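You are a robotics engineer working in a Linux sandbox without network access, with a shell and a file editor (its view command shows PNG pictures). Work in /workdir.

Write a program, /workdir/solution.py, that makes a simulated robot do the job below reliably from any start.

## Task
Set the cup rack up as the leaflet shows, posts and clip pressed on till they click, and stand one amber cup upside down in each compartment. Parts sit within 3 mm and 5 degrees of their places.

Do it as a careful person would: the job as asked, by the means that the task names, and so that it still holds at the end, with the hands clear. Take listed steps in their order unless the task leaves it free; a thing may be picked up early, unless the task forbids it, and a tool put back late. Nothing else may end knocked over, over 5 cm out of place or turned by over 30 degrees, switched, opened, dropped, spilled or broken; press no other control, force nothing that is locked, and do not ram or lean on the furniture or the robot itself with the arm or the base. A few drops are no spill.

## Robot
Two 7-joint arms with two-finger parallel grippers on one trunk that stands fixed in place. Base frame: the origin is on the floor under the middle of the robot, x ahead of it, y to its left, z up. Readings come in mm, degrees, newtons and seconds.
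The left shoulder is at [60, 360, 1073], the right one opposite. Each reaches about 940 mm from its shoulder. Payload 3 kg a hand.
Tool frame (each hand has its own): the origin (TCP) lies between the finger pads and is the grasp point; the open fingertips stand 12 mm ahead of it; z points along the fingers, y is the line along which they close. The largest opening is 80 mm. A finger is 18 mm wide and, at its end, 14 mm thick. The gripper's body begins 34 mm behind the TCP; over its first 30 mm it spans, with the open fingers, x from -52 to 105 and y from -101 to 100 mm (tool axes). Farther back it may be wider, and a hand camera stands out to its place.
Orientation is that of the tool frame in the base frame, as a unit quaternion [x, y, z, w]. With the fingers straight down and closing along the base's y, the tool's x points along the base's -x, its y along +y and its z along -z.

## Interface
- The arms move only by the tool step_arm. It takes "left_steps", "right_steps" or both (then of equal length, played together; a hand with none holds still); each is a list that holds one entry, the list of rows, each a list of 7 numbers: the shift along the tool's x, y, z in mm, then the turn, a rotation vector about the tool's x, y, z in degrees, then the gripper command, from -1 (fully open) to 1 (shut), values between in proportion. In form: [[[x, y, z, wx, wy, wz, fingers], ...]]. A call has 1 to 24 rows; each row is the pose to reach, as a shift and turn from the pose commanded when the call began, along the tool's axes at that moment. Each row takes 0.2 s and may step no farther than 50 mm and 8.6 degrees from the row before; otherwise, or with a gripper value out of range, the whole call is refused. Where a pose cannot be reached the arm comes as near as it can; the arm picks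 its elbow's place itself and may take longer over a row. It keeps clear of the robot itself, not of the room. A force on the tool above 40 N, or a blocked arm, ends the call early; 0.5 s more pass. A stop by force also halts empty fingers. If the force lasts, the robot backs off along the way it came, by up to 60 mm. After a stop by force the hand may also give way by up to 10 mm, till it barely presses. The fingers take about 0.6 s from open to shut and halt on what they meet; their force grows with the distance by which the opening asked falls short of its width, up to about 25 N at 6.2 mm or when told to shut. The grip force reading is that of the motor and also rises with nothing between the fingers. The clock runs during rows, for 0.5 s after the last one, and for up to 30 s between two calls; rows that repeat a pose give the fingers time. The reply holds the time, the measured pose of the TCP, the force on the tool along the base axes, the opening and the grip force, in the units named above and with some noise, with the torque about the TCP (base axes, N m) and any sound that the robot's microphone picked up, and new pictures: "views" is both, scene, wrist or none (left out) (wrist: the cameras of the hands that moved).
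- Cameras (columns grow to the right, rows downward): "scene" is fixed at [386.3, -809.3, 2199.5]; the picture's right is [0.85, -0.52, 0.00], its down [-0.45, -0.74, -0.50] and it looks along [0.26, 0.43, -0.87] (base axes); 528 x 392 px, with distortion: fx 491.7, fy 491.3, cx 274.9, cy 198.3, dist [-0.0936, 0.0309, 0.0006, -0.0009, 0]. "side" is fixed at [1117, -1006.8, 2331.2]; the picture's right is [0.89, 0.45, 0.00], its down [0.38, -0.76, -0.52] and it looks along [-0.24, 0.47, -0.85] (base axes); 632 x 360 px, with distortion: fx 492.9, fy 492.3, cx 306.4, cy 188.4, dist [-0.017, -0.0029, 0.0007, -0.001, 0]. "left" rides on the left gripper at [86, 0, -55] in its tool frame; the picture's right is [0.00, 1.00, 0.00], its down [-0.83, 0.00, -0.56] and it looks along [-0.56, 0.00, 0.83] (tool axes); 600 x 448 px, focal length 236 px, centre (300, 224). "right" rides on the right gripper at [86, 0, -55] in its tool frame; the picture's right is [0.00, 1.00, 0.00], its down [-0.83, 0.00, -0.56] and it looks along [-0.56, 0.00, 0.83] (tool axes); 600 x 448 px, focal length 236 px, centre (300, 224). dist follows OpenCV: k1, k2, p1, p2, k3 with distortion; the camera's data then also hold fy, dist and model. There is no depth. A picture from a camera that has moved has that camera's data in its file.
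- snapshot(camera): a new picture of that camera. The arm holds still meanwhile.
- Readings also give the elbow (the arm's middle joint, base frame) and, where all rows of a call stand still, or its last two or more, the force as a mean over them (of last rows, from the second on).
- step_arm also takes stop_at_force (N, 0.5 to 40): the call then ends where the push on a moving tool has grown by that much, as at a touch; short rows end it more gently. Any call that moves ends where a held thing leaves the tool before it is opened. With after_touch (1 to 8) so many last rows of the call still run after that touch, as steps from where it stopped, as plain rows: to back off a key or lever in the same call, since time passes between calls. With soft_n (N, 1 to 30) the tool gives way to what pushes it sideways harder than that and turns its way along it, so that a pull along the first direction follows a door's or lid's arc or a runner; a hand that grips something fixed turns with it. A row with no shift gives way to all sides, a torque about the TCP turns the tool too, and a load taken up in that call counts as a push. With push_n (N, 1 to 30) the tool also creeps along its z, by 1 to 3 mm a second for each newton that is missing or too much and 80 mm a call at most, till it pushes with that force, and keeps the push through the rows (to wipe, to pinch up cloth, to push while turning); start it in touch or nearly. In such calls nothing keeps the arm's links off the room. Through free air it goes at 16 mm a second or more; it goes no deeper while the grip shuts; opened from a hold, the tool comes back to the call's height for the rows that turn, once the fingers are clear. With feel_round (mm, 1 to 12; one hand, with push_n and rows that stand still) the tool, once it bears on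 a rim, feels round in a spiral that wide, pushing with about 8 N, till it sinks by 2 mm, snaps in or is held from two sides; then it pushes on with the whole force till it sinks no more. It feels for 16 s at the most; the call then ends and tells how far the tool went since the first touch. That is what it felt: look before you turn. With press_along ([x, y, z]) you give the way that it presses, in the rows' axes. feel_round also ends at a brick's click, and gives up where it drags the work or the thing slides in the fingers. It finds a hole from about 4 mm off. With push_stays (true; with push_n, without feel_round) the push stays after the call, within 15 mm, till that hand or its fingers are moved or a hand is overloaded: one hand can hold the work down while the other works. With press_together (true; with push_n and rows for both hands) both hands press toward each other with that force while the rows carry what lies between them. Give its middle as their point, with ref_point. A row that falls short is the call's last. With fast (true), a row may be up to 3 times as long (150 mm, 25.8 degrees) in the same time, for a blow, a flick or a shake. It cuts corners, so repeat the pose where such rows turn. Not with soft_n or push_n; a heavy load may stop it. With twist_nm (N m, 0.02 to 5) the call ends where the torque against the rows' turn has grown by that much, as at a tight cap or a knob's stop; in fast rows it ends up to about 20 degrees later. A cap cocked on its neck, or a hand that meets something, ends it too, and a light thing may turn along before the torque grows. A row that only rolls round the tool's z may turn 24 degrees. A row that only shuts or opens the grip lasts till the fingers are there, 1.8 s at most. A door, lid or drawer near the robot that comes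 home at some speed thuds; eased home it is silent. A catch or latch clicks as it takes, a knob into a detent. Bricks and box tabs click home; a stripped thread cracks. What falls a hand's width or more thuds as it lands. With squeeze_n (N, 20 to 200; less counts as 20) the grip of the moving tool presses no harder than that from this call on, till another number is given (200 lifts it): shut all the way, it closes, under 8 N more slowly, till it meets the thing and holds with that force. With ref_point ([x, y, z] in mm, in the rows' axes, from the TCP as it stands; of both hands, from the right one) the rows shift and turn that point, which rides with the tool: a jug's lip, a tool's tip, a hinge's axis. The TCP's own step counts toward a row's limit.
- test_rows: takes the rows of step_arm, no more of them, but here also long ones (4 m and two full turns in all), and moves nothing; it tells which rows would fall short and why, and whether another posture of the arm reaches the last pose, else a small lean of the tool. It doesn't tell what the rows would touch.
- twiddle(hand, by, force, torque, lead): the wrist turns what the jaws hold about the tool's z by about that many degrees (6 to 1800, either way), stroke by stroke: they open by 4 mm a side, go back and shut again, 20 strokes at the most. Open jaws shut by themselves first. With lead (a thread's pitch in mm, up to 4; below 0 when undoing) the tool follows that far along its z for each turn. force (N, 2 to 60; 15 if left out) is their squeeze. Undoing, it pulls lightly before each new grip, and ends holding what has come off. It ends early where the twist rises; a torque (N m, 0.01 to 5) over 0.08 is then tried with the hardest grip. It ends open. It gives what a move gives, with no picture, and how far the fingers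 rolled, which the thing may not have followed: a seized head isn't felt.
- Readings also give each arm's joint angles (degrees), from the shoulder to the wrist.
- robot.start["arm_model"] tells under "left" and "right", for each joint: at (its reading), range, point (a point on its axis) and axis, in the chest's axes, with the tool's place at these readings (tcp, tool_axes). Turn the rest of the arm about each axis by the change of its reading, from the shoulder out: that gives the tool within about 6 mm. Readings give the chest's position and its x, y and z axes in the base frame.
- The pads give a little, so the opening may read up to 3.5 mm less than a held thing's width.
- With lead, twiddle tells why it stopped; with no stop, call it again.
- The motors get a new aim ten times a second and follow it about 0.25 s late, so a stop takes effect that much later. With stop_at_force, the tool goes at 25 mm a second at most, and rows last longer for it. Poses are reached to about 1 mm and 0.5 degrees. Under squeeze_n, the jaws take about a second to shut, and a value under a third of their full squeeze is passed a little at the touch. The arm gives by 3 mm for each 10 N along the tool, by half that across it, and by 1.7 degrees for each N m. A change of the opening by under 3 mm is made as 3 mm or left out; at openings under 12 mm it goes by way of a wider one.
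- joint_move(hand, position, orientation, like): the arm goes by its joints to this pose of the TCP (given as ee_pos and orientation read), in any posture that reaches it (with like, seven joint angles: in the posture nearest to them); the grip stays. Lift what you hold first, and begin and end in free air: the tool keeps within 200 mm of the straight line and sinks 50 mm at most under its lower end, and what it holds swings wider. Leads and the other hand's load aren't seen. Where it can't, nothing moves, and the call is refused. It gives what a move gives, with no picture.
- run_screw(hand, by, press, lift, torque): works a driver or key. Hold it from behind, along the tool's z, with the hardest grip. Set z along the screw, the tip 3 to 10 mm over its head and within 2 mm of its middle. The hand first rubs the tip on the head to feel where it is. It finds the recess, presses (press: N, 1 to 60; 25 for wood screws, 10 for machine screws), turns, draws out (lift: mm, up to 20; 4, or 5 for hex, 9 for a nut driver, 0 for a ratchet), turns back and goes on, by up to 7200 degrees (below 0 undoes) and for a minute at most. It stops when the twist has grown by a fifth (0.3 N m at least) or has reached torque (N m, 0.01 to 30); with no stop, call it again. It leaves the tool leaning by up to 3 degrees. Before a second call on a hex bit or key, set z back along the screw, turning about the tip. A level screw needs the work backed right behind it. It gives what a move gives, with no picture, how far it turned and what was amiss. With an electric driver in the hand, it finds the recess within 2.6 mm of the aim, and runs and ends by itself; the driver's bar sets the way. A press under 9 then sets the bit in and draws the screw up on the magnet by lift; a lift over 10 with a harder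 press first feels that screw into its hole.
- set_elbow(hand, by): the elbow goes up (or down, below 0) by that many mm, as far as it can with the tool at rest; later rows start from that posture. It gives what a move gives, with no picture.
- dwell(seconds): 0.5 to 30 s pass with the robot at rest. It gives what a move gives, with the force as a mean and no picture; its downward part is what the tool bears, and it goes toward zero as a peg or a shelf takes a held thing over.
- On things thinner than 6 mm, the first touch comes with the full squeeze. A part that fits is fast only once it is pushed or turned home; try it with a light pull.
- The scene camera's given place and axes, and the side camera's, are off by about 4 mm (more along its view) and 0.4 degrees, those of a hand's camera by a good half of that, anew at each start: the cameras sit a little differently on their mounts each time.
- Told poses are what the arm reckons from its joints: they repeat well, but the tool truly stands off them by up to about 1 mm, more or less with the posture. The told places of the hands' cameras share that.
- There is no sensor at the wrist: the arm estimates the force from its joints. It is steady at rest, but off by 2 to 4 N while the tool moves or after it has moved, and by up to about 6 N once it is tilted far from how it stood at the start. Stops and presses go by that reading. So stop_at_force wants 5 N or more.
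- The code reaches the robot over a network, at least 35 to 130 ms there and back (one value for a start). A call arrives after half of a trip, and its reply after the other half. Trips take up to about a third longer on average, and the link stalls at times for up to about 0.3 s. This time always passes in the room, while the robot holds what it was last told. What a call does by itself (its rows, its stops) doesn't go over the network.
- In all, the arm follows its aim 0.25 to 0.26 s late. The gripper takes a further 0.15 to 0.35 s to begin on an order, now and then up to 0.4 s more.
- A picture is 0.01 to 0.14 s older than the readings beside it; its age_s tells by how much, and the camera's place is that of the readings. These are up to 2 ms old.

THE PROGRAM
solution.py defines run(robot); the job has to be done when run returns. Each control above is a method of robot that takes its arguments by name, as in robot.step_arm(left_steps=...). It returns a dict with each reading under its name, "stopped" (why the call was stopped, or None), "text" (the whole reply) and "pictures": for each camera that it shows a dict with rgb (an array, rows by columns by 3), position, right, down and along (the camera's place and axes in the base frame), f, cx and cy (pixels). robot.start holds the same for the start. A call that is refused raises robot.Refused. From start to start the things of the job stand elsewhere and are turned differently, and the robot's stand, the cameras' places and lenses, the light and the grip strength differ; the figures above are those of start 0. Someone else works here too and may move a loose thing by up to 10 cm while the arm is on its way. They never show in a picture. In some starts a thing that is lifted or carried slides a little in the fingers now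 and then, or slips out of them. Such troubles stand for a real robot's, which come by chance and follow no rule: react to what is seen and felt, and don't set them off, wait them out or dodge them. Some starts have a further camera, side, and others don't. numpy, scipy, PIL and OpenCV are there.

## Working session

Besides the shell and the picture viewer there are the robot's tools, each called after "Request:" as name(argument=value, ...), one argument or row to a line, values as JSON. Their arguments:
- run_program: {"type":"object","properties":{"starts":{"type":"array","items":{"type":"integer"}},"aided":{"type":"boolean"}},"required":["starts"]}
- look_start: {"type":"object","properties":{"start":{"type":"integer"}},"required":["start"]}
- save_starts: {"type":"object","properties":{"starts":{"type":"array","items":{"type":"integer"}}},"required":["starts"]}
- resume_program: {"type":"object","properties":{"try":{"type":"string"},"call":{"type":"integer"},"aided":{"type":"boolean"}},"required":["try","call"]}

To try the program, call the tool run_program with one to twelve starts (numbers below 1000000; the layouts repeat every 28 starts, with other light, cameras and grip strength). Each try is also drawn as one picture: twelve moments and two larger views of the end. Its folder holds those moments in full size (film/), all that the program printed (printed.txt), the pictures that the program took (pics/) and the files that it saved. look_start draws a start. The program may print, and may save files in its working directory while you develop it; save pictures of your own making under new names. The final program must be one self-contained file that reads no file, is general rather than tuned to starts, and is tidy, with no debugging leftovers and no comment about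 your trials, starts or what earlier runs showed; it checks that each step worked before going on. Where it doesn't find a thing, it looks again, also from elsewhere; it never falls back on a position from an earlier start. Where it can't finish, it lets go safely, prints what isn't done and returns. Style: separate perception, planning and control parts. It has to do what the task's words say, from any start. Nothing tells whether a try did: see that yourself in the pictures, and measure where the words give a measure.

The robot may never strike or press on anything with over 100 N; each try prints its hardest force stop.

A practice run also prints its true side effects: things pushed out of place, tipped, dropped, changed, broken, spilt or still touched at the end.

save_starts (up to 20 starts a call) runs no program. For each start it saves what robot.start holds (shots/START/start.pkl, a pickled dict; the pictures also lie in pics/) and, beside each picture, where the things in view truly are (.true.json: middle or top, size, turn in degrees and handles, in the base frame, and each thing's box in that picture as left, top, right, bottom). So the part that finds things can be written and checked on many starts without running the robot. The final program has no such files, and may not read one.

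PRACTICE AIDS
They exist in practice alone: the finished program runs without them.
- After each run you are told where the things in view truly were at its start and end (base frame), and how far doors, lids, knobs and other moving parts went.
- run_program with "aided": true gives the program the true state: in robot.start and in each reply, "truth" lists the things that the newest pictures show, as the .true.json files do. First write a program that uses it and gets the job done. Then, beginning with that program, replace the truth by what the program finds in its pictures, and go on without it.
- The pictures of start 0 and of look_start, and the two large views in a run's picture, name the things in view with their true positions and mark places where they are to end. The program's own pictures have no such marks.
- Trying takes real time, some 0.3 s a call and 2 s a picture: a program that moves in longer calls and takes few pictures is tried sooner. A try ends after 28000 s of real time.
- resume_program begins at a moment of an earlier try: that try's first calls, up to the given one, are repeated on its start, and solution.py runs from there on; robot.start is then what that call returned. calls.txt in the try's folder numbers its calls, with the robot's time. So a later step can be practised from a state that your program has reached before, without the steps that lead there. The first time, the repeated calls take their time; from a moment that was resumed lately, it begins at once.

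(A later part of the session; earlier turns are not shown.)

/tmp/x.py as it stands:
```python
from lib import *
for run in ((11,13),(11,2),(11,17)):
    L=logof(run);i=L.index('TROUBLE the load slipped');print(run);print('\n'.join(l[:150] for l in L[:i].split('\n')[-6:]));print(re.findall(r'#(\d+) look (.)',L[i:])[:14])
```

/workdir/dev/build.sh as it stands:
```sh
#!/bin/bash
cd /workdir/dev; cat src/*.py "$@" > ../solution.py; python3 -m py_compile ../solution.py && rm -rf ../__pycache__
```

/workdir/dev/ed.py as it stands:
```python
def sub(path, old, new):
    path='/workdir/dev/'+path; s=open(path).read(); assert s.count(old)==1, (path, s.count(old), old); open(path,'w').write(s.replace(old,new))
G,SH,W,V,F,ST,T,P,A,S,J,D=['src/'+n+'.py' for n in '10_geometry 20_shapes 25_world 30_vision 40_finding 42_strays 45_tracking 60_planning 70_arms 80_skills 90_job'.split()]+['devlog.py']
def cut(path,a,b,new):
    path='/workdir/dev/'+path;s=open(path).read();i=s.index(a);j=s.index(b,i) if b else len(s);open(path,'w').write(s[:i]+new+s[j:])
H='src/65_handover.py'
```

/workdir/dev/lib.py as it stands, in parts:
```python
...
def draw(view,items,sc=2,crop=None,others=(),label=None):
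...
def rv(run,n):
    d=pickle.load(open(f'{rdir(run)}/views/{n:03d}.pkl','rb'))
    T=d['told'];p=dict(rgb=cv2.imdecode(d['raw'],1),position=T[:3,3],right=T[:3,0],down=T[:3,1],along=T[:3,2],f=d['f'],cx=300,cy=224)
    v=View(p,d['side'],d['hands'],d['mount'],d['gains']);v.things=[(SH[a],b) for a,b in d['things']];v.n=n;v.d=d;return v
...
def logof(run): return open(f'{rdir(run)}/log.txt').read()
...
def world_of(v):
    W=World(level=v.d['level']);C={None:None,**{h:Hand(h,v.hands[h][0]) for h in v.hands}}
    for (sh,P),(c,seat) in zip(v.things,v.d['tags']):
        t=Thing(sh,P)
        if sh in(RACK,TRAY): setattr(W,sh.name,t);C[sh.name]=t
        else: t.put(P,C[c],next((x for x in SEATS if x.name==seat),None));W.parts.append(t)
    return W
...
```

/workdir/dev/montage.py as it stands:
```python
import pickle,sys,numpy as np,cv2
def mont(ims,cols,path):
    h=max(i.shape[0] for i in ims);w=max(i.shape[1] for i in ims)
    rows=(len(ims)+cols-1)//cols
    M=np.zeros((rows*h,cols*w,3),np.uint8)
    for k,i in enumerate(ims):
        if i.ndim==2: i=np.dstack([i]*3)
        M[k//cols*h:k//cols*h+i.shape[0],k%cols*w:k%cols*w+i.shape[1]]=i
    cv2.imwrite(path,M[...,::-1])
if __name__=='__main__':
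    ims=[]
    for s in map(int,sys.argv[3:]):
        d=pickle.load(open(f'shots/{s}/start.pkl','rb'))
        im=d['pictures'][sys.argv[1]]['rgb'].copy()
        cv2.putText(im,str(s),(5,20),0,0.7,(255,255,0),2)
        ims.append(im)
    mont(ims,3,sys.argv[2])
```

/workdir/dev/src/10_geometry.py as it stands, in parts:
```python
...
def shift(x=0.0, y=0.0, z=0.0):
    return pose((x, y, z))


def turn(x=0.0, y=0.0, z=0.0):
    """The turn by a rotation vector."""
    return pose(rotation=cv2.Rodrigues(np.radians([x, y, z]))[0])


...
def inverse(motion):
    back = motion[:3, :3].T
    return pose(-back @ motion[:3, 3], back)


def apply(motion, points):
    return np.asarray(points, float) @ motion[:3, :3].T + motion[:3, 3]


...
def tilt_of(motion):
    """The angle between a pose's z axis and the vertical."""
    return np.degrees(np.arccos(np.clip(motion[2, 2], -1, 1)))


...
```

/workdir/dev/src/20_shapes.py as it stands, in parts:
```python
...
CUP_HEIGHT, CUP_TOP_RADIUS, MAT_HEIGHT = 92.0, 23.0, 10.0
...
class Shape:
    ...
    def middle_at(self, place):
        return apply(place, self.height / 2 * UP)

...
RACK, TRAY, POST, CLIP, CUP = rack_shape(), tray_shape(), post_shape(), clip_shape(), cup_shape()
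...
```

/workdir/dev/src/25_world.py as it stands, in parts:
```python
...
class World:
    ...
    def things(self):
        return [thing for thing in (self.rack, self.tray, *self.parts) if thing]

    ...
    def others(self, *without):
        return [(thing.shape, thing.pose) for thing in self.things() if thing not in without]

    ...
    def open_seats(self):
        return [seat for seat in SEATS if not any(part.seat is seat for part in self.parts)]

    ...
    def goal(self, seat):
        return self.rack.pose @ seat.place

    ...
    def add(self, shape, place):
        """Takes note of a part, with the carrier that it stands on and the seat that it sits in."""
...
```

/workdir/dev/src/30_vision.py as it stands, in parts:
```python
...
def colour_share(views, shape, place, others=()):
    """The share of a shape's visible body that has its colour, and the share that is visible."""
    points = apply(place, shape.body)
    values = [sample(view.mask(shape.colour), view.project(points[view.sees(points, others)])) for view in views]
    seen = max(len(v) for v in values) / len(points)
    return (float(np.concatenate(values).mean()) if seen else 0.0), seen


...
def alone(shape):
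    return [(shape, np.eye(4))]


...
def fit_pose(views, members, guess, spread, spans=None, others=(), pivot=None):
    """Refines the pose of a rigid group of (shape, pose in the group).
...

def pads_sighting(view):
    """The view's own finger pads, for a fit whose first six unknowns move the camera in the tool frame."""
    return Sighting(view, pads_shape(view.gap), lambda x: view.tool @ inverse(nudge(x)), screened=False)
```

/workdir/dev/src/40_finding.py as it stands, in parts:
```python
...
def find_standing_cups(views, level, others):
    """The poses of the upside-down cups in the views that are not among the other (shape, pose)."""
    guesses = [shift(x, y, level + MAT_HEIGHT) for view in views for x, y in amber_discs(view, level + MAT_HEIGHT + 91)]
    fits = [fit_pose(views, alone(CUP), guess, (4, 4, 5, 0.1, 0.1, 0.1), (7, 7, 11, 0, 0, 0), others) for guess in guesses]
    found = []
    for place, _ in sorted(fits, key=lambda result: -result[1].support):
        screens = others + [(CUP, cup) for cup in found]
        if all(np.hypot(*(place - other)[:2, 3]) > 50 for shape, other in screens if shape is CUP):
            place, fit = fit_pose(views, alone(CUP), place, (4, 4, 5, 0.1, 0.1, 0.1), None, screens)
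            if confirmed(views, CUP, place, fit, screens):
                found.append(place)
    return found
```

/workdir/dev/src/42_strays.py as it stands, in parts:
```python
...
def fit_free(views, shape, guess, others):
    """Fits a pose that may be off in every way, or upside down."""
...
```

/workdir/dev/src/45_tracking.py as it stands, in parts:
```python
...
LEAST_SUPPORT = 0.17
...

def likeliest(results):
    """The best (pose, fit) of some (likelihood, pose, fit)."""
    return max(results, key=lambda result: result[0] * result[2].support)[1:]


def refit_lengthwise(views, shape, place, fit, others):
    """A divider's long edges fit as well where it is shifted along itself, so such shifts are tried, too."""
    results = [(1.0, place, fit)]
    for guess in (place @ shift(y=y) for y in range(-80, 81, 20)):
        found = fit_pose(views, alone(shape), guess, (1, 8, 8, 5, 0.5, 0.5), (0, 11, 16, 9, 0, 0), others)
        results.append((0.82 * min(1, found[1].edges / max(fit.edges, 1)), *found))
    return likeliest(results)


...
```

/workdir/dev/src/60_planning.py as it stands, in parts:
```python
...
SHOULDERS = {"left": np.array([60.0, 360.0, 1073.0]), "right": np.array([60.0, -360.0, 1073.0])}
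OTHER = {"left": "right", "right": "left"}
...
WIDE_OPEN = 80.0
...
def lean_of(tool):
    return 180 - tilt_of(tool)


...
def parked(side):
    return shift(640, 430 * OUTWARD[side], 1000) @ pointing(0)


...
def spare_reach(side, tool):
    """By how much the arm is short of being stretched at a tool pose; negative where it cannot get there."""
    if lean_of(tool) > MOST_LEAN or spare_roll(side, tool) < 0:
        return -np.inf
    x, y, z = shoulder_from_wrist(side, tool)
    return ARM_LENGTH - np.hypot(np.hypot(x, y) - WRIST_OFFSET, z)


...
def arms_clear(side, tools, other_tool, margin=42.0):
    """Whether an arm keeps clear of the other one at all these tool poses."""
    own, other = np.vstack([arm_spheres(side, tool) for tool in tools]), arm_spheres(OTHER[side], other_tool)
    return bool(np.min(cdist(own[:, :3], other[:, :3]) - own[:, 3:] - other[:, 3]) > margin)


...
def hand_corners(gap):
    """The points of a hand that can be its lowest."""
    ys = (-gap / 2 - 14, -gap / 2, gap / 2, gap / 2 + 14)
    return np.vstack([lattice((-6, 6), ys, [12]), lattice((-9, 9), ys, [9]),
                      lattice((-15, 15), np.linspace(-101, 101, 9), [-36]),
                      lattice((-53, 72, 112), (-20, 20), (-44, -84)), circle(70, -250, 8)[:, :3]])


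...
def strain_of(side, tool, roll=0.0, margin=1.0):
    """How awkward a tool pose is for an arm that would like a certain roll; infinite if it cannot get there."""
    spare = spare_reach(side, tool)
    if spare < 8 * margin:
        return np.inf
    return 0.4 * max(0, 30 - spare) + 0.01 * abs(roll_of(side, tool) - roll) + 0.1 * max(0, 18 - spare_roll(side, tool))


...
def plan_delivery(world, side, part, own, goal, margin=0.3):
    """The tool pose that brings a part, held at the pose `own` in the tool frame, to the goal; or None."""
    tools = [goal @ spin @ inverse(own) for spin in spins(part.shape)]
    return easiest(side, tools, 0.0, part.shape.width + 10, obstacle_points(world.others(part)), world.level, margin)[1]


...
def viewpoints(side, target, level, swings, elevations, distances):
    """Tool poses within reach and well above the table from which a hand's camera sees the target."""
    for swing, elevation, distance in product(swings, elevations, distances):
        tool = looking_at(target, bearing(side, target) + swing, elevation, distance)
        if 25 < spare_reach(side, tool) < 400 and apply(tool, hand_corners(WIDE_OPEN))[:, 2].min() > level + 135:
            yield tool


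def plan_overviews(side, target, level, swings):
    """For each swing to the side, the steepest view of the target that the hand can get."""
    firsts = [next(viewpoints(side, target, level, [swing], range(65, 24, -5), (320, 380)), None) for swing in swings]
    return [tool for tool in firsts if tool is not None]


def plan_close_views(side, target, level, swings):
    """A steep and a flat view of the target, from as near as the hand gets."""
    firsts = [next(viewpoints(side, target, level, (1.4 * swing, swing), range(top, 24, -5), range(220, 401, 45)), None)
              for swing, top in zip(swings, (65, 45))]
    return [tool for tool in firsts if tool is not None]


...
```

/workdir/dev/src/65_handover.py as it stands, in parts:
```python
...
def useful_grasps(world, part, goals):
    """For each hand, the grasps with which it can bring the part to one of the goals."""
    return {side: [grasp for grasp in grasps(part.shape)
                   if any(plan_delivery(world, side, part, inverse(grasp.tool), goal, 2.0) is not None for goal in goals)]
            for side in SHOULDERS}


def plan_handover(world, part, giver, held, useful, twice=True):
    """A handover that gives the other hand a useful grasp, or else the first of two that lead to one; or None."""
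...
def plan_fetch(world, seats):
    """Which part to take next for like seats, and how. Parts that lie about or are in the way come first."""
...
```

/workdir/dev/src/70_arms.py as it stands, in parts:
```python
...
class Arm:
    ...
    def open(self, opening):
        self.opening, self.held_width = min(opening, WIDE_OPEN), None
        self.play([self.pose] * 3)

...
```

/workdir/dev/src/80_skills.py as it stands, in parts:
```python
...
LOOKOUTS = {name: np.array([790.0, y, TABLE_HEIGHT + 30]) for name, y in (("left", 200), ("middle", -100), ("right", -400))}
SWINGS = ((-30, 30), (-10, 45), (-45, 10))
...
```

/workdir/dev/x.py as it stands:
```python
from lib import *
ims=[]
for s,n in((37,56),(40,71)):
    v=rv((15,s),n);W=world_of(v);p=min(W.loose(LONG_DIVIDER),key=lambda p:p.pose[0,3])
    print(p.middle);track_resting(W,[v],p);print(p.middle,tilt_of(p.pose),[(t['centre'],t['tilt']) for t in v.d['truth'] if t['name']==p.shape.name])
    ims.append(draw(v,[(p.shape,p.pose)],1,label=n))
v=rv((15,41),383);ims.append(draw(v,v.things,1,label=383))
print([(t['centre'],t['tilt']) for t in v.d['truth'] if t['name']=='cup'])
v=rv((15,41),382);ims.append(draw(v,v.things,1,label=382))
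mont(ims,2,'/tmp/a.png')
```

View /tmp/a.png

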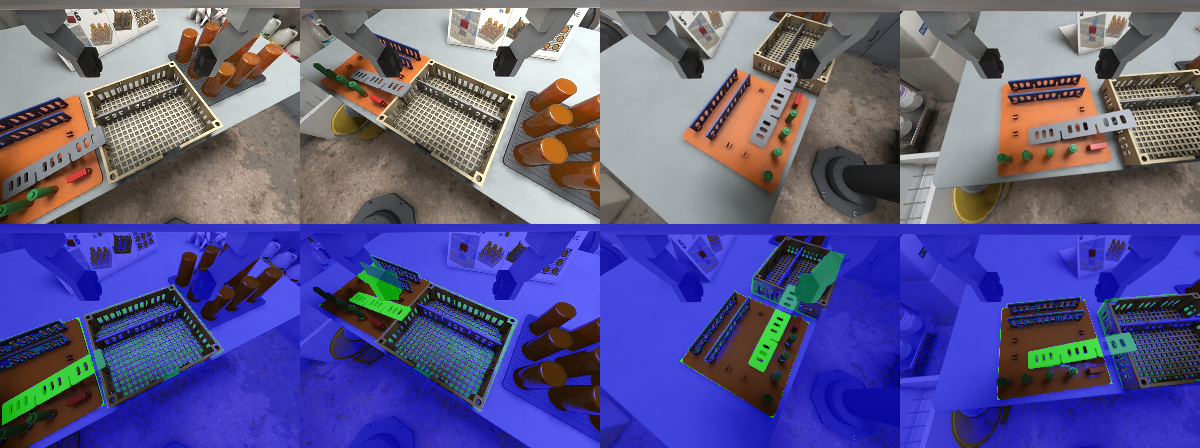

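```bash
cd /workdir/dev; sed -i 's/382/381/g; s/==.cup./.endswith("cup")/' x.py; python3 x.py; sed -n 735,757p /workdir/runs/015_start41/log.txt | cut -c1-170
```

```text
[682.86 187.45 767.23]
[679.8  196.68 775.69] 4.92908553041018 [([689.0, 142.0, 770.0], 0), ([727.0, 194.0, 770.0], 4)]
[682.82 210.25 771.71]
[682.72 211.22 771.69] 0.23617479173072428 [([678.0, 163.0, 770.0], 0), ([732.0, -122.0, 768.0], 0)]
[([704.0, -329.0, 796.0], 180), ([855.0, -420.0, 796.0], 0), ([855.0, -504.0, 796.0], 0), ([769.0, -38.0, 792.0], 0), ([768.0, -209.0, 792.0], 0), ([696.0, -208.0, 792.0], 0), ([770.0, -123.0, 792.0], 0), ([696.0, -37.0, 792.0], 0), ([695.0, -123.0, 792.0], 0)]
    NO cup [835.6 237.3 747.5] -0.0 d [ 0.3  0.  -0.3 -0.  -0.  -0. ] s 0.04 308 c 1.0 1.0
    NO cup [700.5 127.3 752.2] -0.0 d [ 0.2 -0.3 -0.3 -0.  -0.  -0. ] s 0.04 301 c 0.97 1.0
    NO cup [768.2 286.  747.4] 0.0 d [ 0.   0.2 -0.5  0.  -0.  -0. ] s 0.05 243 c 0.75 1.0
    NO cup [726.  241.9 748.2] 0.0 d [ 0.   0.2 -0.4 -0.  -0.   0. ] s 0.04 306 c 1.0 1.0
    NO cup [770.4 240.7 747.2] 0.0 d [-0.2  0.  -0.2  0.   0.  -0. ] s 0.03 307 c 1.0 1.0
#378 t795 w989 stand_by/go R [ 732.6 -386.7  992.2] g 79.6 F [-1.2  0.   1.9] j 1 31 -5  
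#379 look R review/overviews
#380 t797 w991 stand_by/go R [ 746.7 -439.1  991.7] g 79.6 F [-2.9  1.5  1.3] j -5 33 0  
#381 look R review/overviews
    ok cup [ 856.7 -421.2  748.8] 0.0 d [-1.   3.1 -0.2  0.  -0.   0. ] s 0.36 308 c 0.89 1.0
    ok cup [ 856.7 -506.   749.4] 0.0 d [ 0.3  0.5  0.3 -0.  -0.   0. ] s 0.3 274 c 0.89 1.0
    ok cup [ 704.5 -322.1  745.9] 0.0 d [ 0.   0.  -0.1  0.   0.   0. ] s 0.17 306 c 0.78 1.0
    NO cup [ 695.4 -261.7  746.5] -0.0 d [ 0.1  0.2 -0.4  0.  -0.  -0. ] s 0.12 227 c 0.35 0.81
    NO cup [ 796.  -470.9  752. ] -0.0 d [-0.5  0.2  0.7 -0.  -0.  -0. ] s 0.07 308 c 0.17 1.0
    NO cup [ 803.8 -404.9  747.9] -0.0 d [-0.1  0.3 -0.1  0.   0.  -0. ] s 0.06 307 c 0.2 1.0
    NO cup [824.8 -65.9 755.7] 0.0 d [-0.2  0.3  0.   0.   0.   0. ] s 0.07 74 c 0.23 0.28
    NO cup [833.5 -98.2 749.9] -0.0 d [ 0.5 -0.4  0.1  0.   0.  -0. ] s 0.05 156 c 0.14 0.72
   plan right cost 1.09 lean 0.32 roll -33.36 -45.21 spare 160.09 154.28 cpu 0.09
#382 t802 w996 take/go R [ 704.1 -322.2  879. ] g 61.5 F [1.7 0.3 2.6] j 9 30 -6  
#383 look R fetch/take
    NO cup [ 707.6 -328.7  746.2] 0.0 d [ 3.1 -6.7  0.3  0.   0.   0. ] s 0.07 152 c 0.8 1.0
TROUBLE the cup is not where it was
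== looking again
```

View /tmp/a.png

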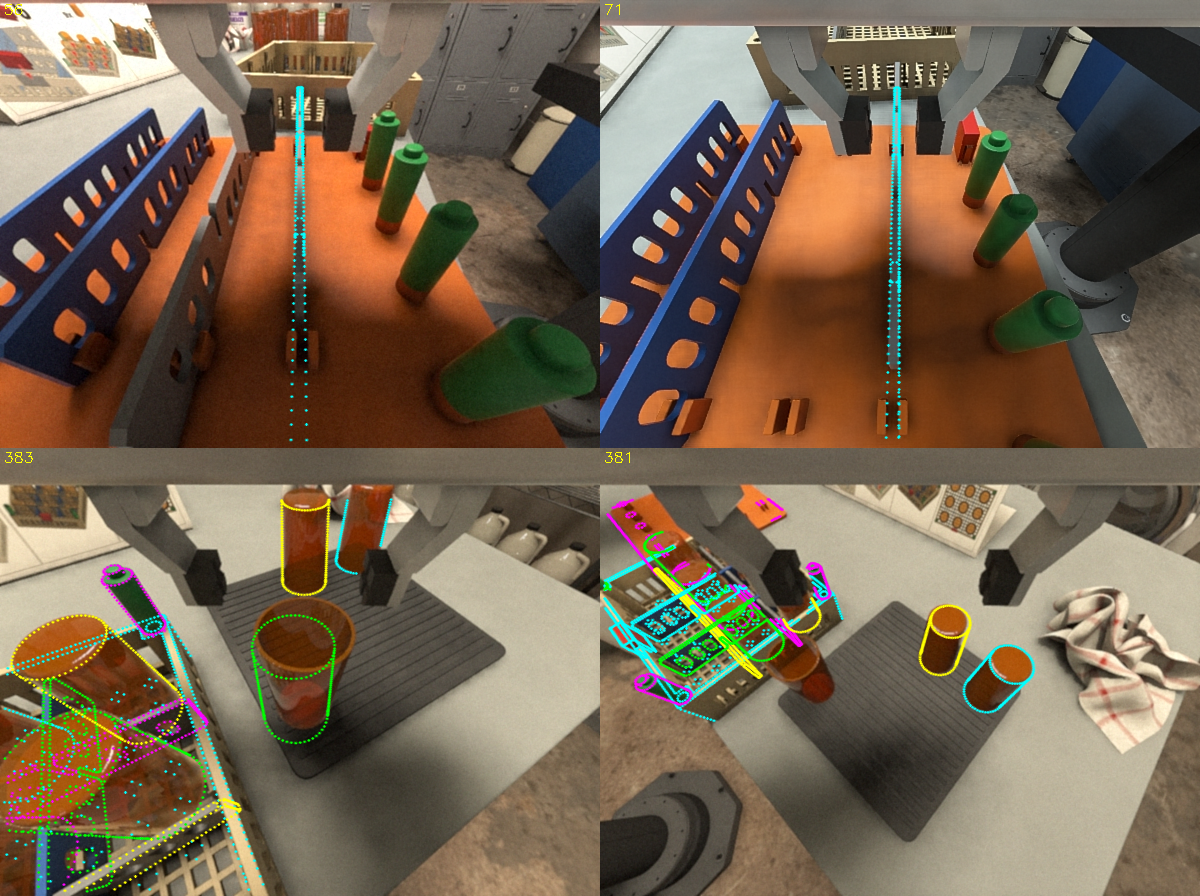

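```bash
cd /workdir/dev; cat src/42_strays.py src/65_handover.py; cat t8.py; cat drop.py
```

```text
# ======================================================================================
# Perception: finding a part that may lie in any way
# ======================================================================================

# For a part's colour: how far things of other colours, and the bare table, pass for it.
LOOKALIKES = {"grey": {"table": 1.0, "tan": 0.6, "orange": 0.0, "blue": 0.6, "red": 0.6},
              "amber": {"orange": 0.9, "red": 1.0}, "red": {"orange": 0.3, "amber": 1.0}}
CLUE_STEP = 2
STRAY_AREA = ((560.0, 960.0), (-680.0, 480.0))


class Clues:
    """What the pixels of a view say about a part that is not among the known things.

    A pixel speaks for the part where it has its colour unexpectedly, and against it where it has another.
    """

    def __init__(self, view, colour, level, others):
        rows, columns = np.mgrid[:view.raw.shape[0]:CLUE_STEP, :view.raw.shape[1]:CLUE_STEP]
        pixels = np.c_[columns.ravel(), rows.ravel()]
        spots = view.onto_level(pixels, level)
        alike = {colour: 1.0, **LOOKALIKES.get(colour, {})}
        expected, free = np.full(len(spots), alike.get("table", 0.0)), view.sees(spots).astype(float)
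        for shape, place in others:
            outline = view.project(apply(place, shape.skin))
            near = np.flatnonzero(np.all((pixels > outline.min(axis=0) - 8) & (pixels < outline.max(axis=0) + 8), axis=1))
            halo = 2.5 * alike.get(shape.colour, 0)
            hits = first_hits(shape.solids, apply(inverse(place), view.eye), apply(inverse(place), spots[near]), halo)
            free[near] = np.minimum(free[near], hits)
            if shape.colour in alike:
                expected[near[hits < 1]] = alike[shape.colour]
        mask = 1 - np.max([view.mask(c) for c in COLOURS], axis=0) if colour == "grey" else view.mask(colour)
        votes = maximum_filter(mask, 1 if colour == "grey" else 3)[rows, columns] * (2 - expected.reshape(rows.shape)) - 1
        depths = (free * np.linalg.norm(spots - view.eye, axis=1)).reshape(rows.shape)
        self.view, self.image = view, np.float32(np.dstack([votes, depths]))
        self.pixels = pixels[(cv2.blur(votes, (2, 2)).ravel() > 0.3) & (free > 0)]

    def rate(self, bodies):
        """For bodies given by their points: the mean vote of the pixels on each, times the size of its silhouette."""
        pixels = self.view.project(bodies)
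        votes, depths = np.moveaxis(sample(self.image, pixels / CLUE_STEP), -1, 0)
        distances = np.linalg.norm(bodies - self.view.eye, axis=2)
        x, y = np.moveaxis(pixels - pixels.mean(axis=1, keepdims=True), -1, 0) * distances / self.view.focal
        sizes = np.abs((x * x).mean(axis=1) * (y * y).mean(axis=1) - (x * y).mean(axis=1) ** 2) ** 0.25
        return sizes * (votes * (distances < depths + 8)).mean(axis=1)


class StraySearch:
    """A search in some views for a part that is not among the other (shape, pose)."""

    def __init__(self, views, shape, level, others):
        self.views, self.shape, self.level, self.others = views, shape, level, others
        self.random = np.random.default_rng(0)
        self.clues = [Clues(view, shape.colour, level, others) for view in views]
        points = np.vstack([self.random.permutation(shape.body)[:20], self.random.choice(shape.skin, 50)])
        self.points = (points - shape.height / 2 * UP) * (1 - 3 / np.ptp(shape.skin, axis=0))
        self.heights = np.full(np.ptp(STRAY_AREA, axis=1).astype(int)[::-1] // 5, level + MAT_HEIGHT, np.float32)
        known = obstacle_points(others)
        columns, rows = np.clip(np.rint(self.on_map(known)), 0, np.array(self.heights.shape[::-1]) - 1).astype(int).T
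        np.maximum.at(self.heights, (rows, columns), known[:, 2])
        self.heights = maximum_filter(self.heights, 3)

    @staticmethod
    def on_map(points):
        return (points[..., :2] - np.min(STRAY_AREA, axis=1)) / 5

    def footing(self, bodies):
        """For bodies given by their points: how likely each is at rest there, on the table or on a known thing."""
        heights = sample(self.heights, self.on_map(bodies))
        sunk, afloat = self.level - bodies[..., 2].min(axis=1), (bodies[..., 2] - heights).min(axis=1)
        return (np.median(heights, axis=1) > 0) * (1 - ramp(sunk, 0, 12)) * (1 - 0.5 * ramp(afloat, 6, 18))

    def rate(self, middles, turns):
        bodies = middles[:, None] + self.points @ turns.as_matrix().transpose(0, 2, 1)
        scores = sum(clue.rate(bodies) for clue in self.clues)
        return np.minimum(scores, scores * self.footing(bodies))

    def evolve(self, middles, turns, scale):
        """Replaces each pose by the best of many that lie about `scale` away from it."""
        brood = 1500 // len(middles)
        parents = np.repeat(np.arange(len(middles)), brood)
        steps = self.random.normal(0, scale, (len(parents), 6)) * self.random.integers(0, 2, (len(parents), 6))
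        steps[::brood] = 0
        levers = np.linalg.norm(np.cross(self.points[:, None], np.eye(3)), axis=2).mean(axis=0)
        middles, turns = middles[parents] + steps[:, :3], turns[parents] * Rotation.from_rotvec(steps[:, 3:] / levers)
        best = self.rate(middles, turns).reshape(-1, brood).argmax(axis=1) + np.arange(0, len(parents), brood)
        return middles[best], turns[best]

    def guesses(self, near=None):
        """The poses that the colours speak for, anywhere or near a point, the likeliest first."""
        middles = np.vstack([np.zeros((0, 3))] + [clue.view.onto_level(clue.pixels, self.level + height)
                                                  for clue in self.clues for height in (10, 25, 45, 65, 85)])
        if near is not None:
            middles = middles[np.linalg.norm(middles - near, axis=1) < 80]
        if not len(middles):
            return []
        middles = self.random.choice(middles, 12000)
        angles = [self.random.choice(choice, len(middles))
                  for choice in (range(360), (-20, -10, 0, 0, 10, 20), (0, 30, 60, 90, 90))]
        turns = Rotation.from_euler("ZXY", np.transpose(angles), degrees=True)
        for count, scales in ((80, (14, 10, 10, 7, 7, 5)), (12, (7, 5, 4, 3, 3, 2, 2, 1.5, 1)), (12, ())):
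            kept = spread_best(middles, self.rate(middles, turns), count, 12)
            middles, turns = middles[kept], turns[kept]
            for scale in scales:
                middles, turns = self.evolve(middles, turns, scale)
        return [pose(middle, rotation) @ shift(z=-self.shape.height / 2)
                for middle, rotation, score in zip(middles, turns.as_matrix(), self.rate(middles, turns)) if score > 0]

    def hints(self):
        """Up to two poses, well apart, that are worth a closer look."""
        guesses = self.guesses()
        middles = np.array([self.shape.middle_at(guess) for guess in guesses])
        return [guesses[k] for k in spread_best(middles, -np.arange(len(middles)), 2, 90)]

    def find(self, hint):
        """The pose near a hint that colours and edges agree on, or None."""
        def merit(place, fit):
            body = apply(place @ shift(z=self.shape.height / 2), self.points)[None]
            colours = max(0.0, sum(clue.rate(body)[0] for clue in self.clues))
            return fit.support * np.sqrt(fit.edges * self.footing(body)[0]) * colours ** 0.25

        guesses = [hint, *self.guesses(self.shape.middle_at(hint))[:4]]
        results = [fit_free(self.views, self.shape, guess, self.others) for guess in guesses]
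        for place, fit in sorted(results, key=lambda result: -merit(*result)):
            if merit(place, fit) > 4 and confirmed(self.views, self.shape, place, fit, self.others):
                return place
        return None


def spread_best(points, scores, count, spacing):
    """The indices of the best points that keep a distance from each other."""
    kept, left = [], np.argsort(-scores)
    while len(left) and len(kept) < count:
        kept.append(left[0])
        left = left[np.linalg.norm(points[left] - points[left[0]], axis=1) > spacing]
    return kept


def fit_free(views, shape, guess, others):
    """Fits a pose that may be off in every way, or upside down."""
    middle, results = shift(z=shape.height / 2), []
    sideways = (0, 3, 3, 14, 0, 0) if shape.rounds else (3, 0.2 * np.ptp(shape.skin[:, 1]), 3, 0, 0, 0)
    for place in (guess, guess @ middle @ turn(y=180) @ inverse(middle)):
        for spans in ((6, 6, 8, 0, 0, 0), (3, 0, 3, 0, 14, 0), sideways, (3, 3, 5, 0, 0, 0)):
            place, fit = fit_pose(views, alone(shape), place, (5, 5, 5, 6, 8, 6), spans, others, place @ middle)
        results.append((place, fit))
    return max(results, key=lambda result: result[1].support)


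# ======================================================================================
# Planning: picking up a part that has fallen over, and righting it between the hands
# ======================================================================================

MEETING_POINTS = [(x, y, TABLE_HEIGHT + z) for z in (150, 200) for y in (120, 0, -120) for x in (740, 690)]
APPROACHES = [(15, (0, 0, 0)), (7, (0, 0, 0))] + [(slack, (side * cant, 0, side * twist)) for slack, cant, twist
                                                  in ((9, 8, 0), (13, 0, 14), (21, 0, 28), (32, 0, 45)) for side in (1, -1)]


@dataclass
class Handover:
    """The tool poses at which the other hand takes a part over, and its grasp."""
    give: np.ndarray
    take: np.ndarray
    grasp: Grasp


@lru_cache
def all_grasps(shape):
    """The grasps on a part from all sides, but for its spins."""
    middle, found = shape.height / 2, []
    if shape.rounds:
        for z in (20, 33, 46) if shape is POST else (16, 38, 60, 78):
            width = shape.width if shape is POST else 2 * np.interp(z, shape.rounds[0][1::2], shape.rounds[0][::2])
            found += [(shift(z=z) @ pointing(0, lean), width, 0.05 * abs(z - middle)) for lean in range(0, 360, 15)]
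    else:
        offsets = (0,) if shape is CLIP else np.linspace(-1, 1, 9) * (shape.skin[:, 1].max() - 14)
        for y, lean in product(offsets, range(-45, 46, 15)):
            cost = 0.04 * abs(y) + 0.1 * abs(lean)
            found += [(shift(0, y, shape.height - 9) @ pointing(-90, lean), shape.width, cost),
                      (shift(0, y, 9) @ pointing(-90, 180 + lean), shape.width, cost)]
            found += [(shift(0, y, middle) @ turn(y=90) @ pointing(yaw, lean), shape.height, cost) for yaw in (90, -90)]
    if shape is POST:
        found += [(shift(z=middle) @ turn(x=side) @ shift(x), shape.height, 4) for side in (90, -90) for x in (0, 4, -4)]
    if shape is CLIP:
        found += [(shift(z=z) @ pointing(0, lean), 2 * CLIP_HALF, 0) for z in (7, 15, 23) for lean in range(0, 360, 15)]
    depths = (0, 6, 12) if shape in DIVIDERS else (0, 4, 8)
    return [Grasp(tool @ shift(z=-short), width, cost + 0.4 * short) for tool, width, cost in found for short in depths]


@lru_cache(maxsize=64)
def hand_points(gap):
    """Points that fill a hand."""
    grid = lattice(np.arange(-54, 113, 9), np.arange(-99, 100, 9), np.arange(11, -140, -9))
    inside = [(grid @ planes[:, :3].T + planes[:, 3]).max(axis=1) <= 0 for planes in hand_solids(gap)]
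    return grid[np.any(inside, axis=0)]


def plan_meeting(world, part, giver, held, grasp):
    """Where two hands, leaning toward each other, can both be at their grasps on a part; or None."""
    tools = {giver: held.tool, OTHER[giver]: grasp.tool}
    left, right = tools["left"][:3, 2], tools["right"][:3, 2]
    y, z = unit(right - left), -unit(right + left)
    frame = pose((held.tool + grasp.tool)[:3, 3] / 2, np.c_[np.cross(y, z), y, z])
    obstacles = obstacle_points(world.others(part))
    for yaw, point in product((0, 25, -25), MEETING_POINTS):
        place = upright(*point, yaw) @ inverse(frame)
        if (sum(strain_of(side, place @ tool) for side, tool in tools.items()) < 4.5
                and apply(place, part.shape.skin)[:, 2].min() > world.level + 30
                and clearance(part.shape.solids, apply(inverse(place), obstacles)) > 20
                and all(free_room(shift(z=-15) @ place @ tool, WIDE_OPEN, obstacles, world.level) > 9
                        for tool in tools.values())):
            return Handover(place @ held.tool, place @ grasp.tool, grasp)
    return None


def handovers(world, part, giver, held, choice):
    """The ways to pass a held part to one of a choice of grasps of the other hand, the best first."""
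    options = [Grasp(spin @ grasp.tool, grasp.width, grasp.cost + 15 * slant) for grasp in choice
               for spin in spins(part.shape) if (slant := abs(held.tool[:, 2] @ spin @ grasp.tool[:, 2])) < 0.37]
    giver_points = apply(held.tool, hand_points(held.opening))
    for grasp in sorted(options, key=lambda grasp: grasp.cost)[:400]:
        solids, back = hand_solids(grasp.opening), inverse(grasp.tool)
        if clearance(solids, apply(back, part.shape.skin)) > 3 and clearance(solids, apply(back, giver_points)) > 7:
            if handover := plan_meeting(world, part, giver, held, grasp):
                yield handover


def useful_grasps(world, part, goals):
    """For each hand, the grasps with which it can bring the part to one of the goals."""
    return {side: [grasp for grasp in grasps(part.shape)
                   if any(plan_delivery(world, side, part, inverse(grasp.tool), goal, 2.0) is not None for goal in goals)]
            for side in SHOULDERS}


def plan_handover(world, part, giver, held, useful, twice=True):
    """A handover that gives the other hand a useful grasp, or else the first of two that lead to one; or None."""
    taker = OTHER[giver]
    direct = next(handovers(world, part, giver, held, useful[taker]), None)
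    if direct or not twice:
        return direct
    firsts = islice(handovers(world, part, giver, held, all_grasps(part.shape)), 30)
    return next((first for first in firsts if plan_handover(world, part, taker, first.grasp, useful, False)), None)


def pickups(world, part, slack, skew):
    """The ways in which a hand can take a part as it lies, the easiest first."""
    obstacles, askew, floor, found = obstacle_points(world.others()), turn(*skew), world.floor_of(part), []
    for grasp in (replace(grasp, slack=slack, skew=skew) for grasp in all_grasps(part.shape)):
        tools = [tool for spin in spins(part.shape) if lean_of(tool := part.pose @ spin @ grasp.tool @ askew) < 50]
        for side in SHOULDERS:
            costs = [grasp.cost + 0.25 * lean_of(tool) + strain_of(side, tool) for tool in tools]
            for cost, tool in sorted(zip(costs, tools), key=lambda pair: pair[0]):
                if cost < np.inf and (room := free_room(tool, grasp.opening, obstacles, floor)) > 0.8:
                    held = replace(grasp, tool=inverse(part.pose) @ tool @ inverse(askew))
                    found.append(Transfer(side, part, held, tool, tool, cost + 0.3 * max(0, 5 - room)))
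                    break
    return sorted(found, key=lambda option: option.cost)


def plan_rescue(world, part, goals):
    """How to pick up a part that lies in any way, if possible so that it can get to one of the goals; or None."""
    useful, makeshifts = useful_grasps(world, part, goals), []
    for approach in APPROACHES:
        options = pickups(world, part, *approach)
        for twice, option in [*product([False], options), *product([True], options[:10])]:
            own = inverse(option.grasp.tool)
            if (any(plan_delivery(world, option.side, part, own, goal, 2.0) is not None for goal in goals)
                    or plan_handover(world, part, option.side, option.grasp, useful, twice)):
                return option
        makeshifts += options
        if len(makeshifts) > 150:
            break
    return next(iter(makeshifts), None)


def plan_fetch(world, seats):
    """Which part to take next for like seats, and how. Parts that lie about or are in the way come first."""
    shape, goals = seats[0].shape, [world.goal(seat) for seat in seats]
    loose = sorted(world.loose(shape), key=lambda part: apart(part.pose, goals[0])[0])
    astray = [part for part in loose if part.carrier is world.rack or tilt_of(part.pose) > 6]
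    for part in astray:
        if transfer := plan_transfer(world, [part], goals[0], grasps(shape)) or plan_rescue(world, part, goals):
            return transfer
    standing = [part for part in loose if part not in astray]
    transfers = (plan_transfer(world, standing, goal, grasps(shape)) for goal in goals)
    return next(filter(None, chain(transfers, (plan_rescue(world, part, goals) for part in standing))), None)


def plan_laying_down(world, side, part):
    """The tool pose, turned as it is, that lays a held part on the freest spot of the table within reach."""
    tool, skin = part.carrier.pose, apply(part.pose, part.shape.skin)
    taken = cKDTree(obstacle_points(world.others(part))[:, :2])
    spots = lattice(*[np.arange(low + 100, high - 100, 30) for low, high in WORK_AREA], [world.level])
    moves = [pose(spot - [*part.middle[:2], skin[:, 2].min()]) for spot in spots]
    return max(moves, key=lambda move: taken.query(apply(move, skin)[:, :2])[0].min() - strain_of(side, move @ tool)) @ tool


"""rescue planning for parts lying about"""
from lib import *
def scene(n_seated,tray_x=800):
    W=World(level=740.5);W.rack=Thing(RACK,upright(*RACK_WORKPLACE,W.level));W.tray=Thing(TRAY,upright(tray_x,190,W.level))
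    cups=[Thing(CUP,shift(775+80*i,-420+84*j,750.5)) for j in(1,0,-1) for i in(-1,0,1)]
    W.parts=[Thing(s,o,W.tray) for s,o in TRAY_STANDS]+cups
    for p,s in zip(W.parts[:n_seated],SEATS): p.put(W.goal(s),W.rack,s)
    return W
def lie(sh,x,y,z,yaw,tilt=90): return upright(x,y,740.5+z,yaw)@turn(y=tilt)@shift(z=-sh.height/2)
C={'post tray':(5,POST,730,120,17),'post gap':(5,POST,660,40,9),'post wall':(5,POST,700,22.5,9),'post front':(5,POST,620,150,9),'post mid':(5,POST,695,-122,15),'post corner':(5,POST,768,-36,15),'post ontop':(5,POST,731,-79,59),
'clip tray':(8,CLIP,730,90,14.5),'clip free':(8,CLIP,730,160,14.5),'clip gap':(8,CLIP,640,45,6.5),'clip near':(8,CLIP,730,70,14.5),'cup mat':(15,CUP,760,-340,36),'cup rack':(11,CUP,690,-210,82),
'long tray':(0,LONG_DIVIDER,700,130,24),'long rack':(0,LONG_DIVIDER,700,-100,64),'long floor':(0,LONG_DIVIDER,700,-122,8),'short rack':(3,SHORT_DIVIDER,700,-60,52),'short tray':(3,SHORT_DIVIDER,790,160,10)}
if __name__=='__main__':
  for k in [k for k in C if any(a in k for a in sys.argv[1:])]:
    n,sh,*xyz=C[k];o=[]
    for yaw in ((0,180) if sh is LONG_DIVIDER else range(0,360,60) if sh is not CLIP else range(0,360,90)):
        W=scene(n,720 if n<4 else 800);p=W.parts[n];W.parts.remove(p);W.add(sh,lie(sh,*xyz,yaw));p=W.parts[-1]
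        goals=[W.goal(s) for s in W.open_seats() if s.shape is sh];t=time.time();r=plan_rescue(W,p,goals);t=time.time()-t;s=''
        if r:
            side,held=r.side,r.grasp;s=side[0].upper()+f'{lean_of(r.take):.0f}a{APPROACHES.index((held.slack,held.skew))}';u=useful_grasps(W,p,goals)
            while not any(plan_delivery(W,side,p,inverse(held.tool),g,2.0) is not None for g in goals) and len(s)<8:
                h=plan_handover(W,p,side,held,u);side,held=OTHER[side],h.grasp;s+='>'
        o.append(f'{s or "--"} {t:.0f}s')
    print(k,'|',' | '.join(o),flush=True)


# ---- development: deliberate drops ----
import zlib as _zl
_dr={'n':0,'at':None}
_fetch=Worker.fetch
def _fe(self,seats):
    _fetch(self,seats)
    if 'rng' not in _dr:
        r=_dr['rng']=np.random.default_rng(_zl.crc32(np.asarray(self.arms.robot.start['pictures']['left']['rgb']).tobytes()))
        _dr['which']={*([int(r.integers(0,4))] if r.random()<.7 else []),int(r.integers(4,9)),*map(int,r.choice(range(9,18),2,replace=False))}
    k=SEATS.index(seats[0])
    if k in _dr['which']:
        _dr['which'].discard(k);_dr['at']=_dr['rng'].uniform(*((40,220) if k<9 else (150,330)));dbg('DROP planned',seats[0].name,_dr['at'])
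Worker.fetch=_fe;_fe.__code__=_fe.__code__.replace(co_name='wrapped')
_call2=Arms.call
def _c2(self,control,**kw):
    for side,arm in self.items():
        rows=kw.get(side+'_steps')
        if rows and arm.held_width and _dr['at'] is not None and 'stop_at_force' not in kw:
            rows=rows[0];run_=np.cumsum(np.linalg.norm(np.diff([[0,0,0]]+[r[:3] for r in rows],axis=0),axis=1));k=int(np.searchsorted(run_,_dr['at']))
            k=min(k,len(rows)-1);_dr['at']=None;g=1-(arm.gap+10)/40
            new=[list(rows[min(i,len(rows)-1,k+2)]) for i in range(min(k+7,24))]
            for r in new[k:k+3]: r[6]=g
            kw[side+'_steps']=[new];dbg('DROP now')
    return _call2(self,control,**kw)
Arms.call=_c2;_c2.__code__=_c2.__code__.replace(co_name='wrapped')
```

```bash
cd /workdir/dev; cat > x.py <<'E'
from lib import *
S=[]
for f in glob.glob('/workdir/runs/01[1-5]_*/log.txt'):
    ctx=''
    for l in open(f):
        if l.startswith('#'): ctx=l
        m=re.search(r'ok cup .* s ([\d.]+) (\d+)',l)
        if m and 'survey/overviews' in ctx: S.append(float(m[1]))
print(len(S),np.percentile(S,[0,1,5,25,50]))
vs=[rv((15,41),n) for n in(379,381)];W=world_of(vs[0])
o=W.others()
for pl in find_standing_cups(vs,W.level,o):
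    p2,f2=fit_free(vs,CUP,pl,o);print(pl[:3,3],CUP.middle_at(p2),tilt_of(p2),f2.support)
W.parts=[p for p in W.parts if p.seat];o=W.others()
for pl in find_standing_cups(vs,W.level,o):
    t=time.time();p2,f2=fit_free(vs,CUP,pl,o);print(pl[:3,3],CUP.middle_at(p2),tilt_of(p2),f2.support,time.time()-t)
    fl=pl@shift(z=CUP_HEIGHT)@turn(y=180)
    p2,f2=fit_pose(vs,alone(CUP),fl,(4,4,5,.1,.1,.1),(9,9,7,0,0,0),o);print('  flipped',CUP.middle_at(p2),f2.support)
W=world_of(vs[0]);W.add(CUP,shift(704,-329,750.5+CUP_HEIGHT)@turn(y=180));p=W.parts[-1]
seats=[s for s in W.open_seats()]
t=time.time();r=plan_fetch(W,seats);print(r.side,r.thing is p,lean_of(r.take),time.time()-t)
goals=[W.goal(s) for s in seats]
side,held=r.side,r.grasp;u=useful_grasps(W,p,goals);s=''
while not any(plan_delivery(W,side,p,inverse(held.tool),g,2.0) is not None for g in goals) and len(s)<8:
    h=plan_handover(W,p,side,held,u);side,held=OTHER[side],h.grasp;s+='>'
print(s)
E
python3 x.py
```

```text
Traceback (most recent call last):
  File "/workdir/dev/x.py", line 9, in <module>
    print(len(S),np.percentile(S,[0,1,5,25,50]))
                 ~~~~~~~~~~~~~^^^^^^^^^^^^^^^^^
    return _quantile_unchecked(
        a, q, axis, out, overwrite_input, method, keepdims, weights)
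    return _ureduce(a,
                    func=_quantile_ureduce_func,
    ...<5 lines>...
                    overwrite_input=overwrite_input,
                    method=method)
    r = func(a, **kwargs)
    result = _quantile(arr,
                       quantiles=q,
    ...<2 lines>...
                       out=out,
                       weights=wgt)
    slices_having_nans = np.isnan(arr[-1, ...])
                                  ~~~^^^^^^^^^
IndexError: index -1 is out of bounds for axis 0 with size 0
```

```bash
cd /workdir/dev; sed -i "s/'survey\/overviews' in ctx/'calibrate\/overviews' in ctx/" x.py; python3 x.py 2>&1 | tail -20
```

```text
236 [0.17 0.21 0.29 0.33 0.37]
[ 704.47 -322.06  745.87] [ 706.2  -325.38  790.67] 179.09247456444686 0.31053412109657974
[ 856.85 -421.19  748.6 ] [ 856.91 -421.15  795.09] 1.6726024999388298 0.4069024952087548 0.28810715675354004
  flipped [ 854.26 -419.39  791.83] 0.1648987587453712
[ 855.94 -505.97  750.68] [ 855.29 -505.69  797.18] 2.1886465120564123 0.35295015077637054 0.27506065368652344
  flipped [ 853.64 -502.69  793.3 ] 0.17387226348616783
[ 704.47 -322.06  745.87] [ 706.2  -325.38  790.67] 179.09247456444686 0.31053412109657974 0.29326581954956055
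  flipped [ 706.21 -325.67  790.9 ] 0.3081241239619328
right True 45.0 2.481140613555908
>
```

```bash
cd /workdir/dev; cat > e1.py <<'E'
from ed import *
sub(F,'''    """The poses of the upside-down cups in the views that are not among the other (shape, pose)."""
''','''    """The poses of the cups that stand in the views, either way up, and are not among the other (shape, pose)."""
    spread, flip = (4, 4, 5, 0.1, 0.1, 0.1), shift(z=CUP_HEIGHT) @ turn(y=180)
''')
sub(F,'guess, (4, 4, 5, 0.1, 0.1, 0.1), (7, 7, 11, 0, 0, 0), others)','guess, spread, (7, 7, 11, 0, 0, 0), others)')
sub(F,'''            place, fit = fit_pose(views, alone(CUP), place, (4, 4, 5, 0.1, 0.1, 0.1), None, screens)
''','''            mouth_down = fit_pose(views, alone(CUP), place, spread, None, screens)
            mouth_up = fit_pose(views, alone(CUP), place @ flip, spread, (9, 9, 7, 0, 0, 0), screens)
            place, fit = likeliest([(1.0, *mouth_down), (0.75, *mouth_up)])
''')
old='''def likeliest(results):
    """The best (pose, fit) of some (likelihood, pose, fit)."""
    return max(results, key=lambda result: result[0] * result[2].support)[1:]


'''
sub(T,old,'')
sub(V,'def pads_sighting(view):',old+'def pads_sighting(view):')
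sub(P,'''        if 25 < spare_reach(side, tool) < 400 and apply(tool, hand_corners(WIDE_OPEN))[:, 2].min() > level + 135:
''','''        if (25 < spare_reach(side, tool) < 400 and apply(tool, hand_corners(WIDE_OPEN))[:, 2].min() > level + 135
                and arms_clear(side, [tool], parked(OTHER[side]))):
''')
sub(H,'''        if (sum(strain_of(side, place @ tool) for side, tool in tools.items()) < 4.5
''','''        if (sum(strain_of(side, place @ tool) for side, tool in tools.items()) < 4.5
                and all(spare_reach(side, place @ tool @ shift(z=-150)) > 8 for side, tool in tools.items())
''')
E
python3 e1.py; cat > x.py <<'E'
from lib import *
for side in SHOULDERS:
  for k,p in LOOKOUTS.items():
    print(side,k,[len(plan_overviews(side,p,740.5,s)) for s in SWINGS],end=' | ')
  print()
  for y in (-500,-400,-300,-200,-122,0,100,200,300): print(y,[len(plan_close_views(side,np.array([720,y,760.]),740.5,s)) for s in SWINGS],[len(plan_overviews(side,np.array([720,y,770.]),740.5,s)) for s in SWINGS],end=' ')
  print()
o=[]
for d in sorted(glob.glob('/workdir/runs/011_*')):
    s=int(d.split('start')[1]);ns=[int(n) for n in re.findall(r'#(\d+) look R survey/overviews',logof((11,s)))][:2]
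    vs=[rv((11,s),n) for n in ns];r=rv((11,s),int(re.search(r'#(\d+) look L survey/overviews',logof((11,s)))[1]))
    c=find_standing_cups(vs,r.d['level'],r.things[:1]);o.append((len(c),sum(tilt_of(p)>90 for p in c)))
print(o)
E
python3 x.py; python3 t8.py 'post tray' 'cup mat' 'long tray' 'clip free'
```

```text
left left [2, 2, 2] | left middle [2, 2, 2] | left right [1, 1, 1] | 
-500 [0, 1, 1] [0, 1, 1] -400 [2, 1, 1] [2, 1, 1] -300 [2, 2, 2] [2, 2, 2] -200 [2, 2, 2] [2, 2, 2] -122 [2, 2, 2] [2, 2, 2] 0 [2, 2, 2] [2, 2, 2] 100 [2, 2, 2] [2, 2, 2] 200 [2, 2, 2] [2, 2, 2] 300 [2, 2, 2] [2, 2, 2] 
right left [2, 2, 2] | right middle [2, 2, 2] | right right [2, 2, 2] | 
-500 [2, 2, 2] [2, 2, 2] -400 [2, 2, 2] [2, 2, 2] -300 [2, 2, 2] [2, 2, 2] -200 [2, 2, 2] [2, 2, 2] -122 [2, 2, 2] [2, 2, 2] 0 [2, 2, 2] [2, 2, 2] 100 [2, 2, 2] [2, 2, 2] 200 [2, 2, 2] [2, 2, 2] 300 [2, 2, 2] [2, 2, 2] 
[(9, np.int64(0)), (9, np.int64(0)), (9, np.int64(0)), (9, np.int64(0)), (10, np.int64(1)), (9, np.int64(0)), (9, np.int64(0)), (9, np.int64(0)), (9, np.int64(0)), (9, np.int64(0)), (9, np.int64(0)), (9, np.int64(0))]
post tray | L0a0> 1s | L0a0> 1s | L15a0>> 1s | L0a0> 1s | L0a0> 1s | L0a4> 2s
clip free | L0a0> 0s | L0a8> 7s | L0a0> 0s | L0a4> 3s
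cup mat | R0a0> 1s | R0a0> 1s | R0a0> 1s | R0a0> 1s | R0a0> 1s | R0a0> 1s
long tray | R0a0> 1s | R0a0> 1s
```

```bash
cd /workdir/dev; cat > e1.py <<'E'
from ed import *
sub(F,'''            mouth_down = fit_pose(views, alone(CUP), place, spread, None, screens)
            mouth_up = fit_pose(views, alone(CUP), place @ flip, spread, (9, 9, 7, 0, 0, 0), screens)
            place, fit = likeliest([(1.0, *mouth_down), (0.75, *mouth_up)])
''','''            mouth_up = fit_pose(views, alone(CUP), place @ flip, spread, (9, 9, 7, 0, 0, 0), screens)
            place, fit = fit_pose(views, alone(CUP), place, spread, None, screens)
            if 0.7 * mouth_up[1].support > max(fit.support, LEAST_SUPPORT):
                place, fit = mouth_up
''')
old='''def likeliest(results):
    """The best (pose, fit) of some (likelihood, pose, fit)."""
    return max(results, key=lambda result: result[0] * result[2].support)[1:]


'''
sub(V,old,'')
sub(T,'def refit_lengthwise(',old+'def refit_lengthwise(')
E
python3 e1.py; sed -i '2,7d' x.py; cat >> x.py <<'E'
vs=[rv((15,41),n) for n in(379,381)];W=world_of(vs[0]);print([tilt_of(p) for p in find_standing_cups(vs,W.level,W.others())])
E
python3 x.py; ./build.sh devlog.py; python3 mock.py 0 2>&1 | tail -3
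```

```text
[(9, np.int64(0)), (9, np.int64(0)), (9, np.int64(0)), (9, np.int64(0)), (10, np.int64(0)), (9, np.int64(0)), (9, np.int64(0)), (9, np.int64(0)), (9, np.int64(0)), (9, np.int64(0)), (9, np.int64(0)), (9, np.int64(0))]
[np.float64(179.9700915351571)]
The rack is set up and filled.
0 t 509 201 100 spare 16.2  cpu 6 R1 L-1 R12 L1 L9 L7 L8 R2 L5 L0 L3 L1 R2 R1 R1 R1 R1 R1 R4 R4 R4
```

```bash
cd /workdir/dev; cat > x.py <<'E'
from lib import *
d=sorted(glob.glob('/workdir/runs/011_*'))[4]
s=int(d.split('start')[1]);ns=[int(n) for n in re.findall(r'#(\d+) look R survey/overviews',logof((11,s)))][:2]
vs=[rv((11,s),n) for n in ns];r=rv((11,s),int(re.search(r'#(\d+) look L survey/overviews',logof((11,s)))[1]))
c=find_standing_cups(vs,r.d['level'],r.things[:1]);print(s,np.array([p[:3,3] for p in c]).round().tolist())
print([round(fit_pose(vs,alone(CUP),p,(4,4,5,.1,.1,.1),None,[(CUP,q) for q in c if q is not p])[1].support,2) for p in c])
print([np.round(colour_share(vs,CUP,p,[(CUP,q) for q in c if q is not p]),2).tolist() for p in c])
mont([draw(v,[(CUP,c[-1])],1) for v in vs],2,'/tmp/a.png')
E
python3 x.py
```

```text
14 [[860.0, -419.0, 748.0], [867.0, -335.0, 748.0], [854.0, -503.0, 747.0], [774.0, -497.0, 748.0], [787.0, -329.0, 748.0], [781.0, -413.0, 747.0], [694.0, -491.0, 748.0], [707.0, -322.0, 746.0], [700.0, -407.0, 747.0], [815.0, 81.0, 749.0]]
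[0.47, 0.44, 0.43, 0.41, 0.38, 0.36, 0.37, 0.32, 0.29, 0.14]
[[0.96, 1.0], [0.92, 1.0], [0.89, 1.0], [0.9, 1.0], [0.81, 1.0], [0.88, 1.0], [0.87, 1.0], [0.74, 1.0], [0.84, 1.0], [0.71, 1.0]]
```

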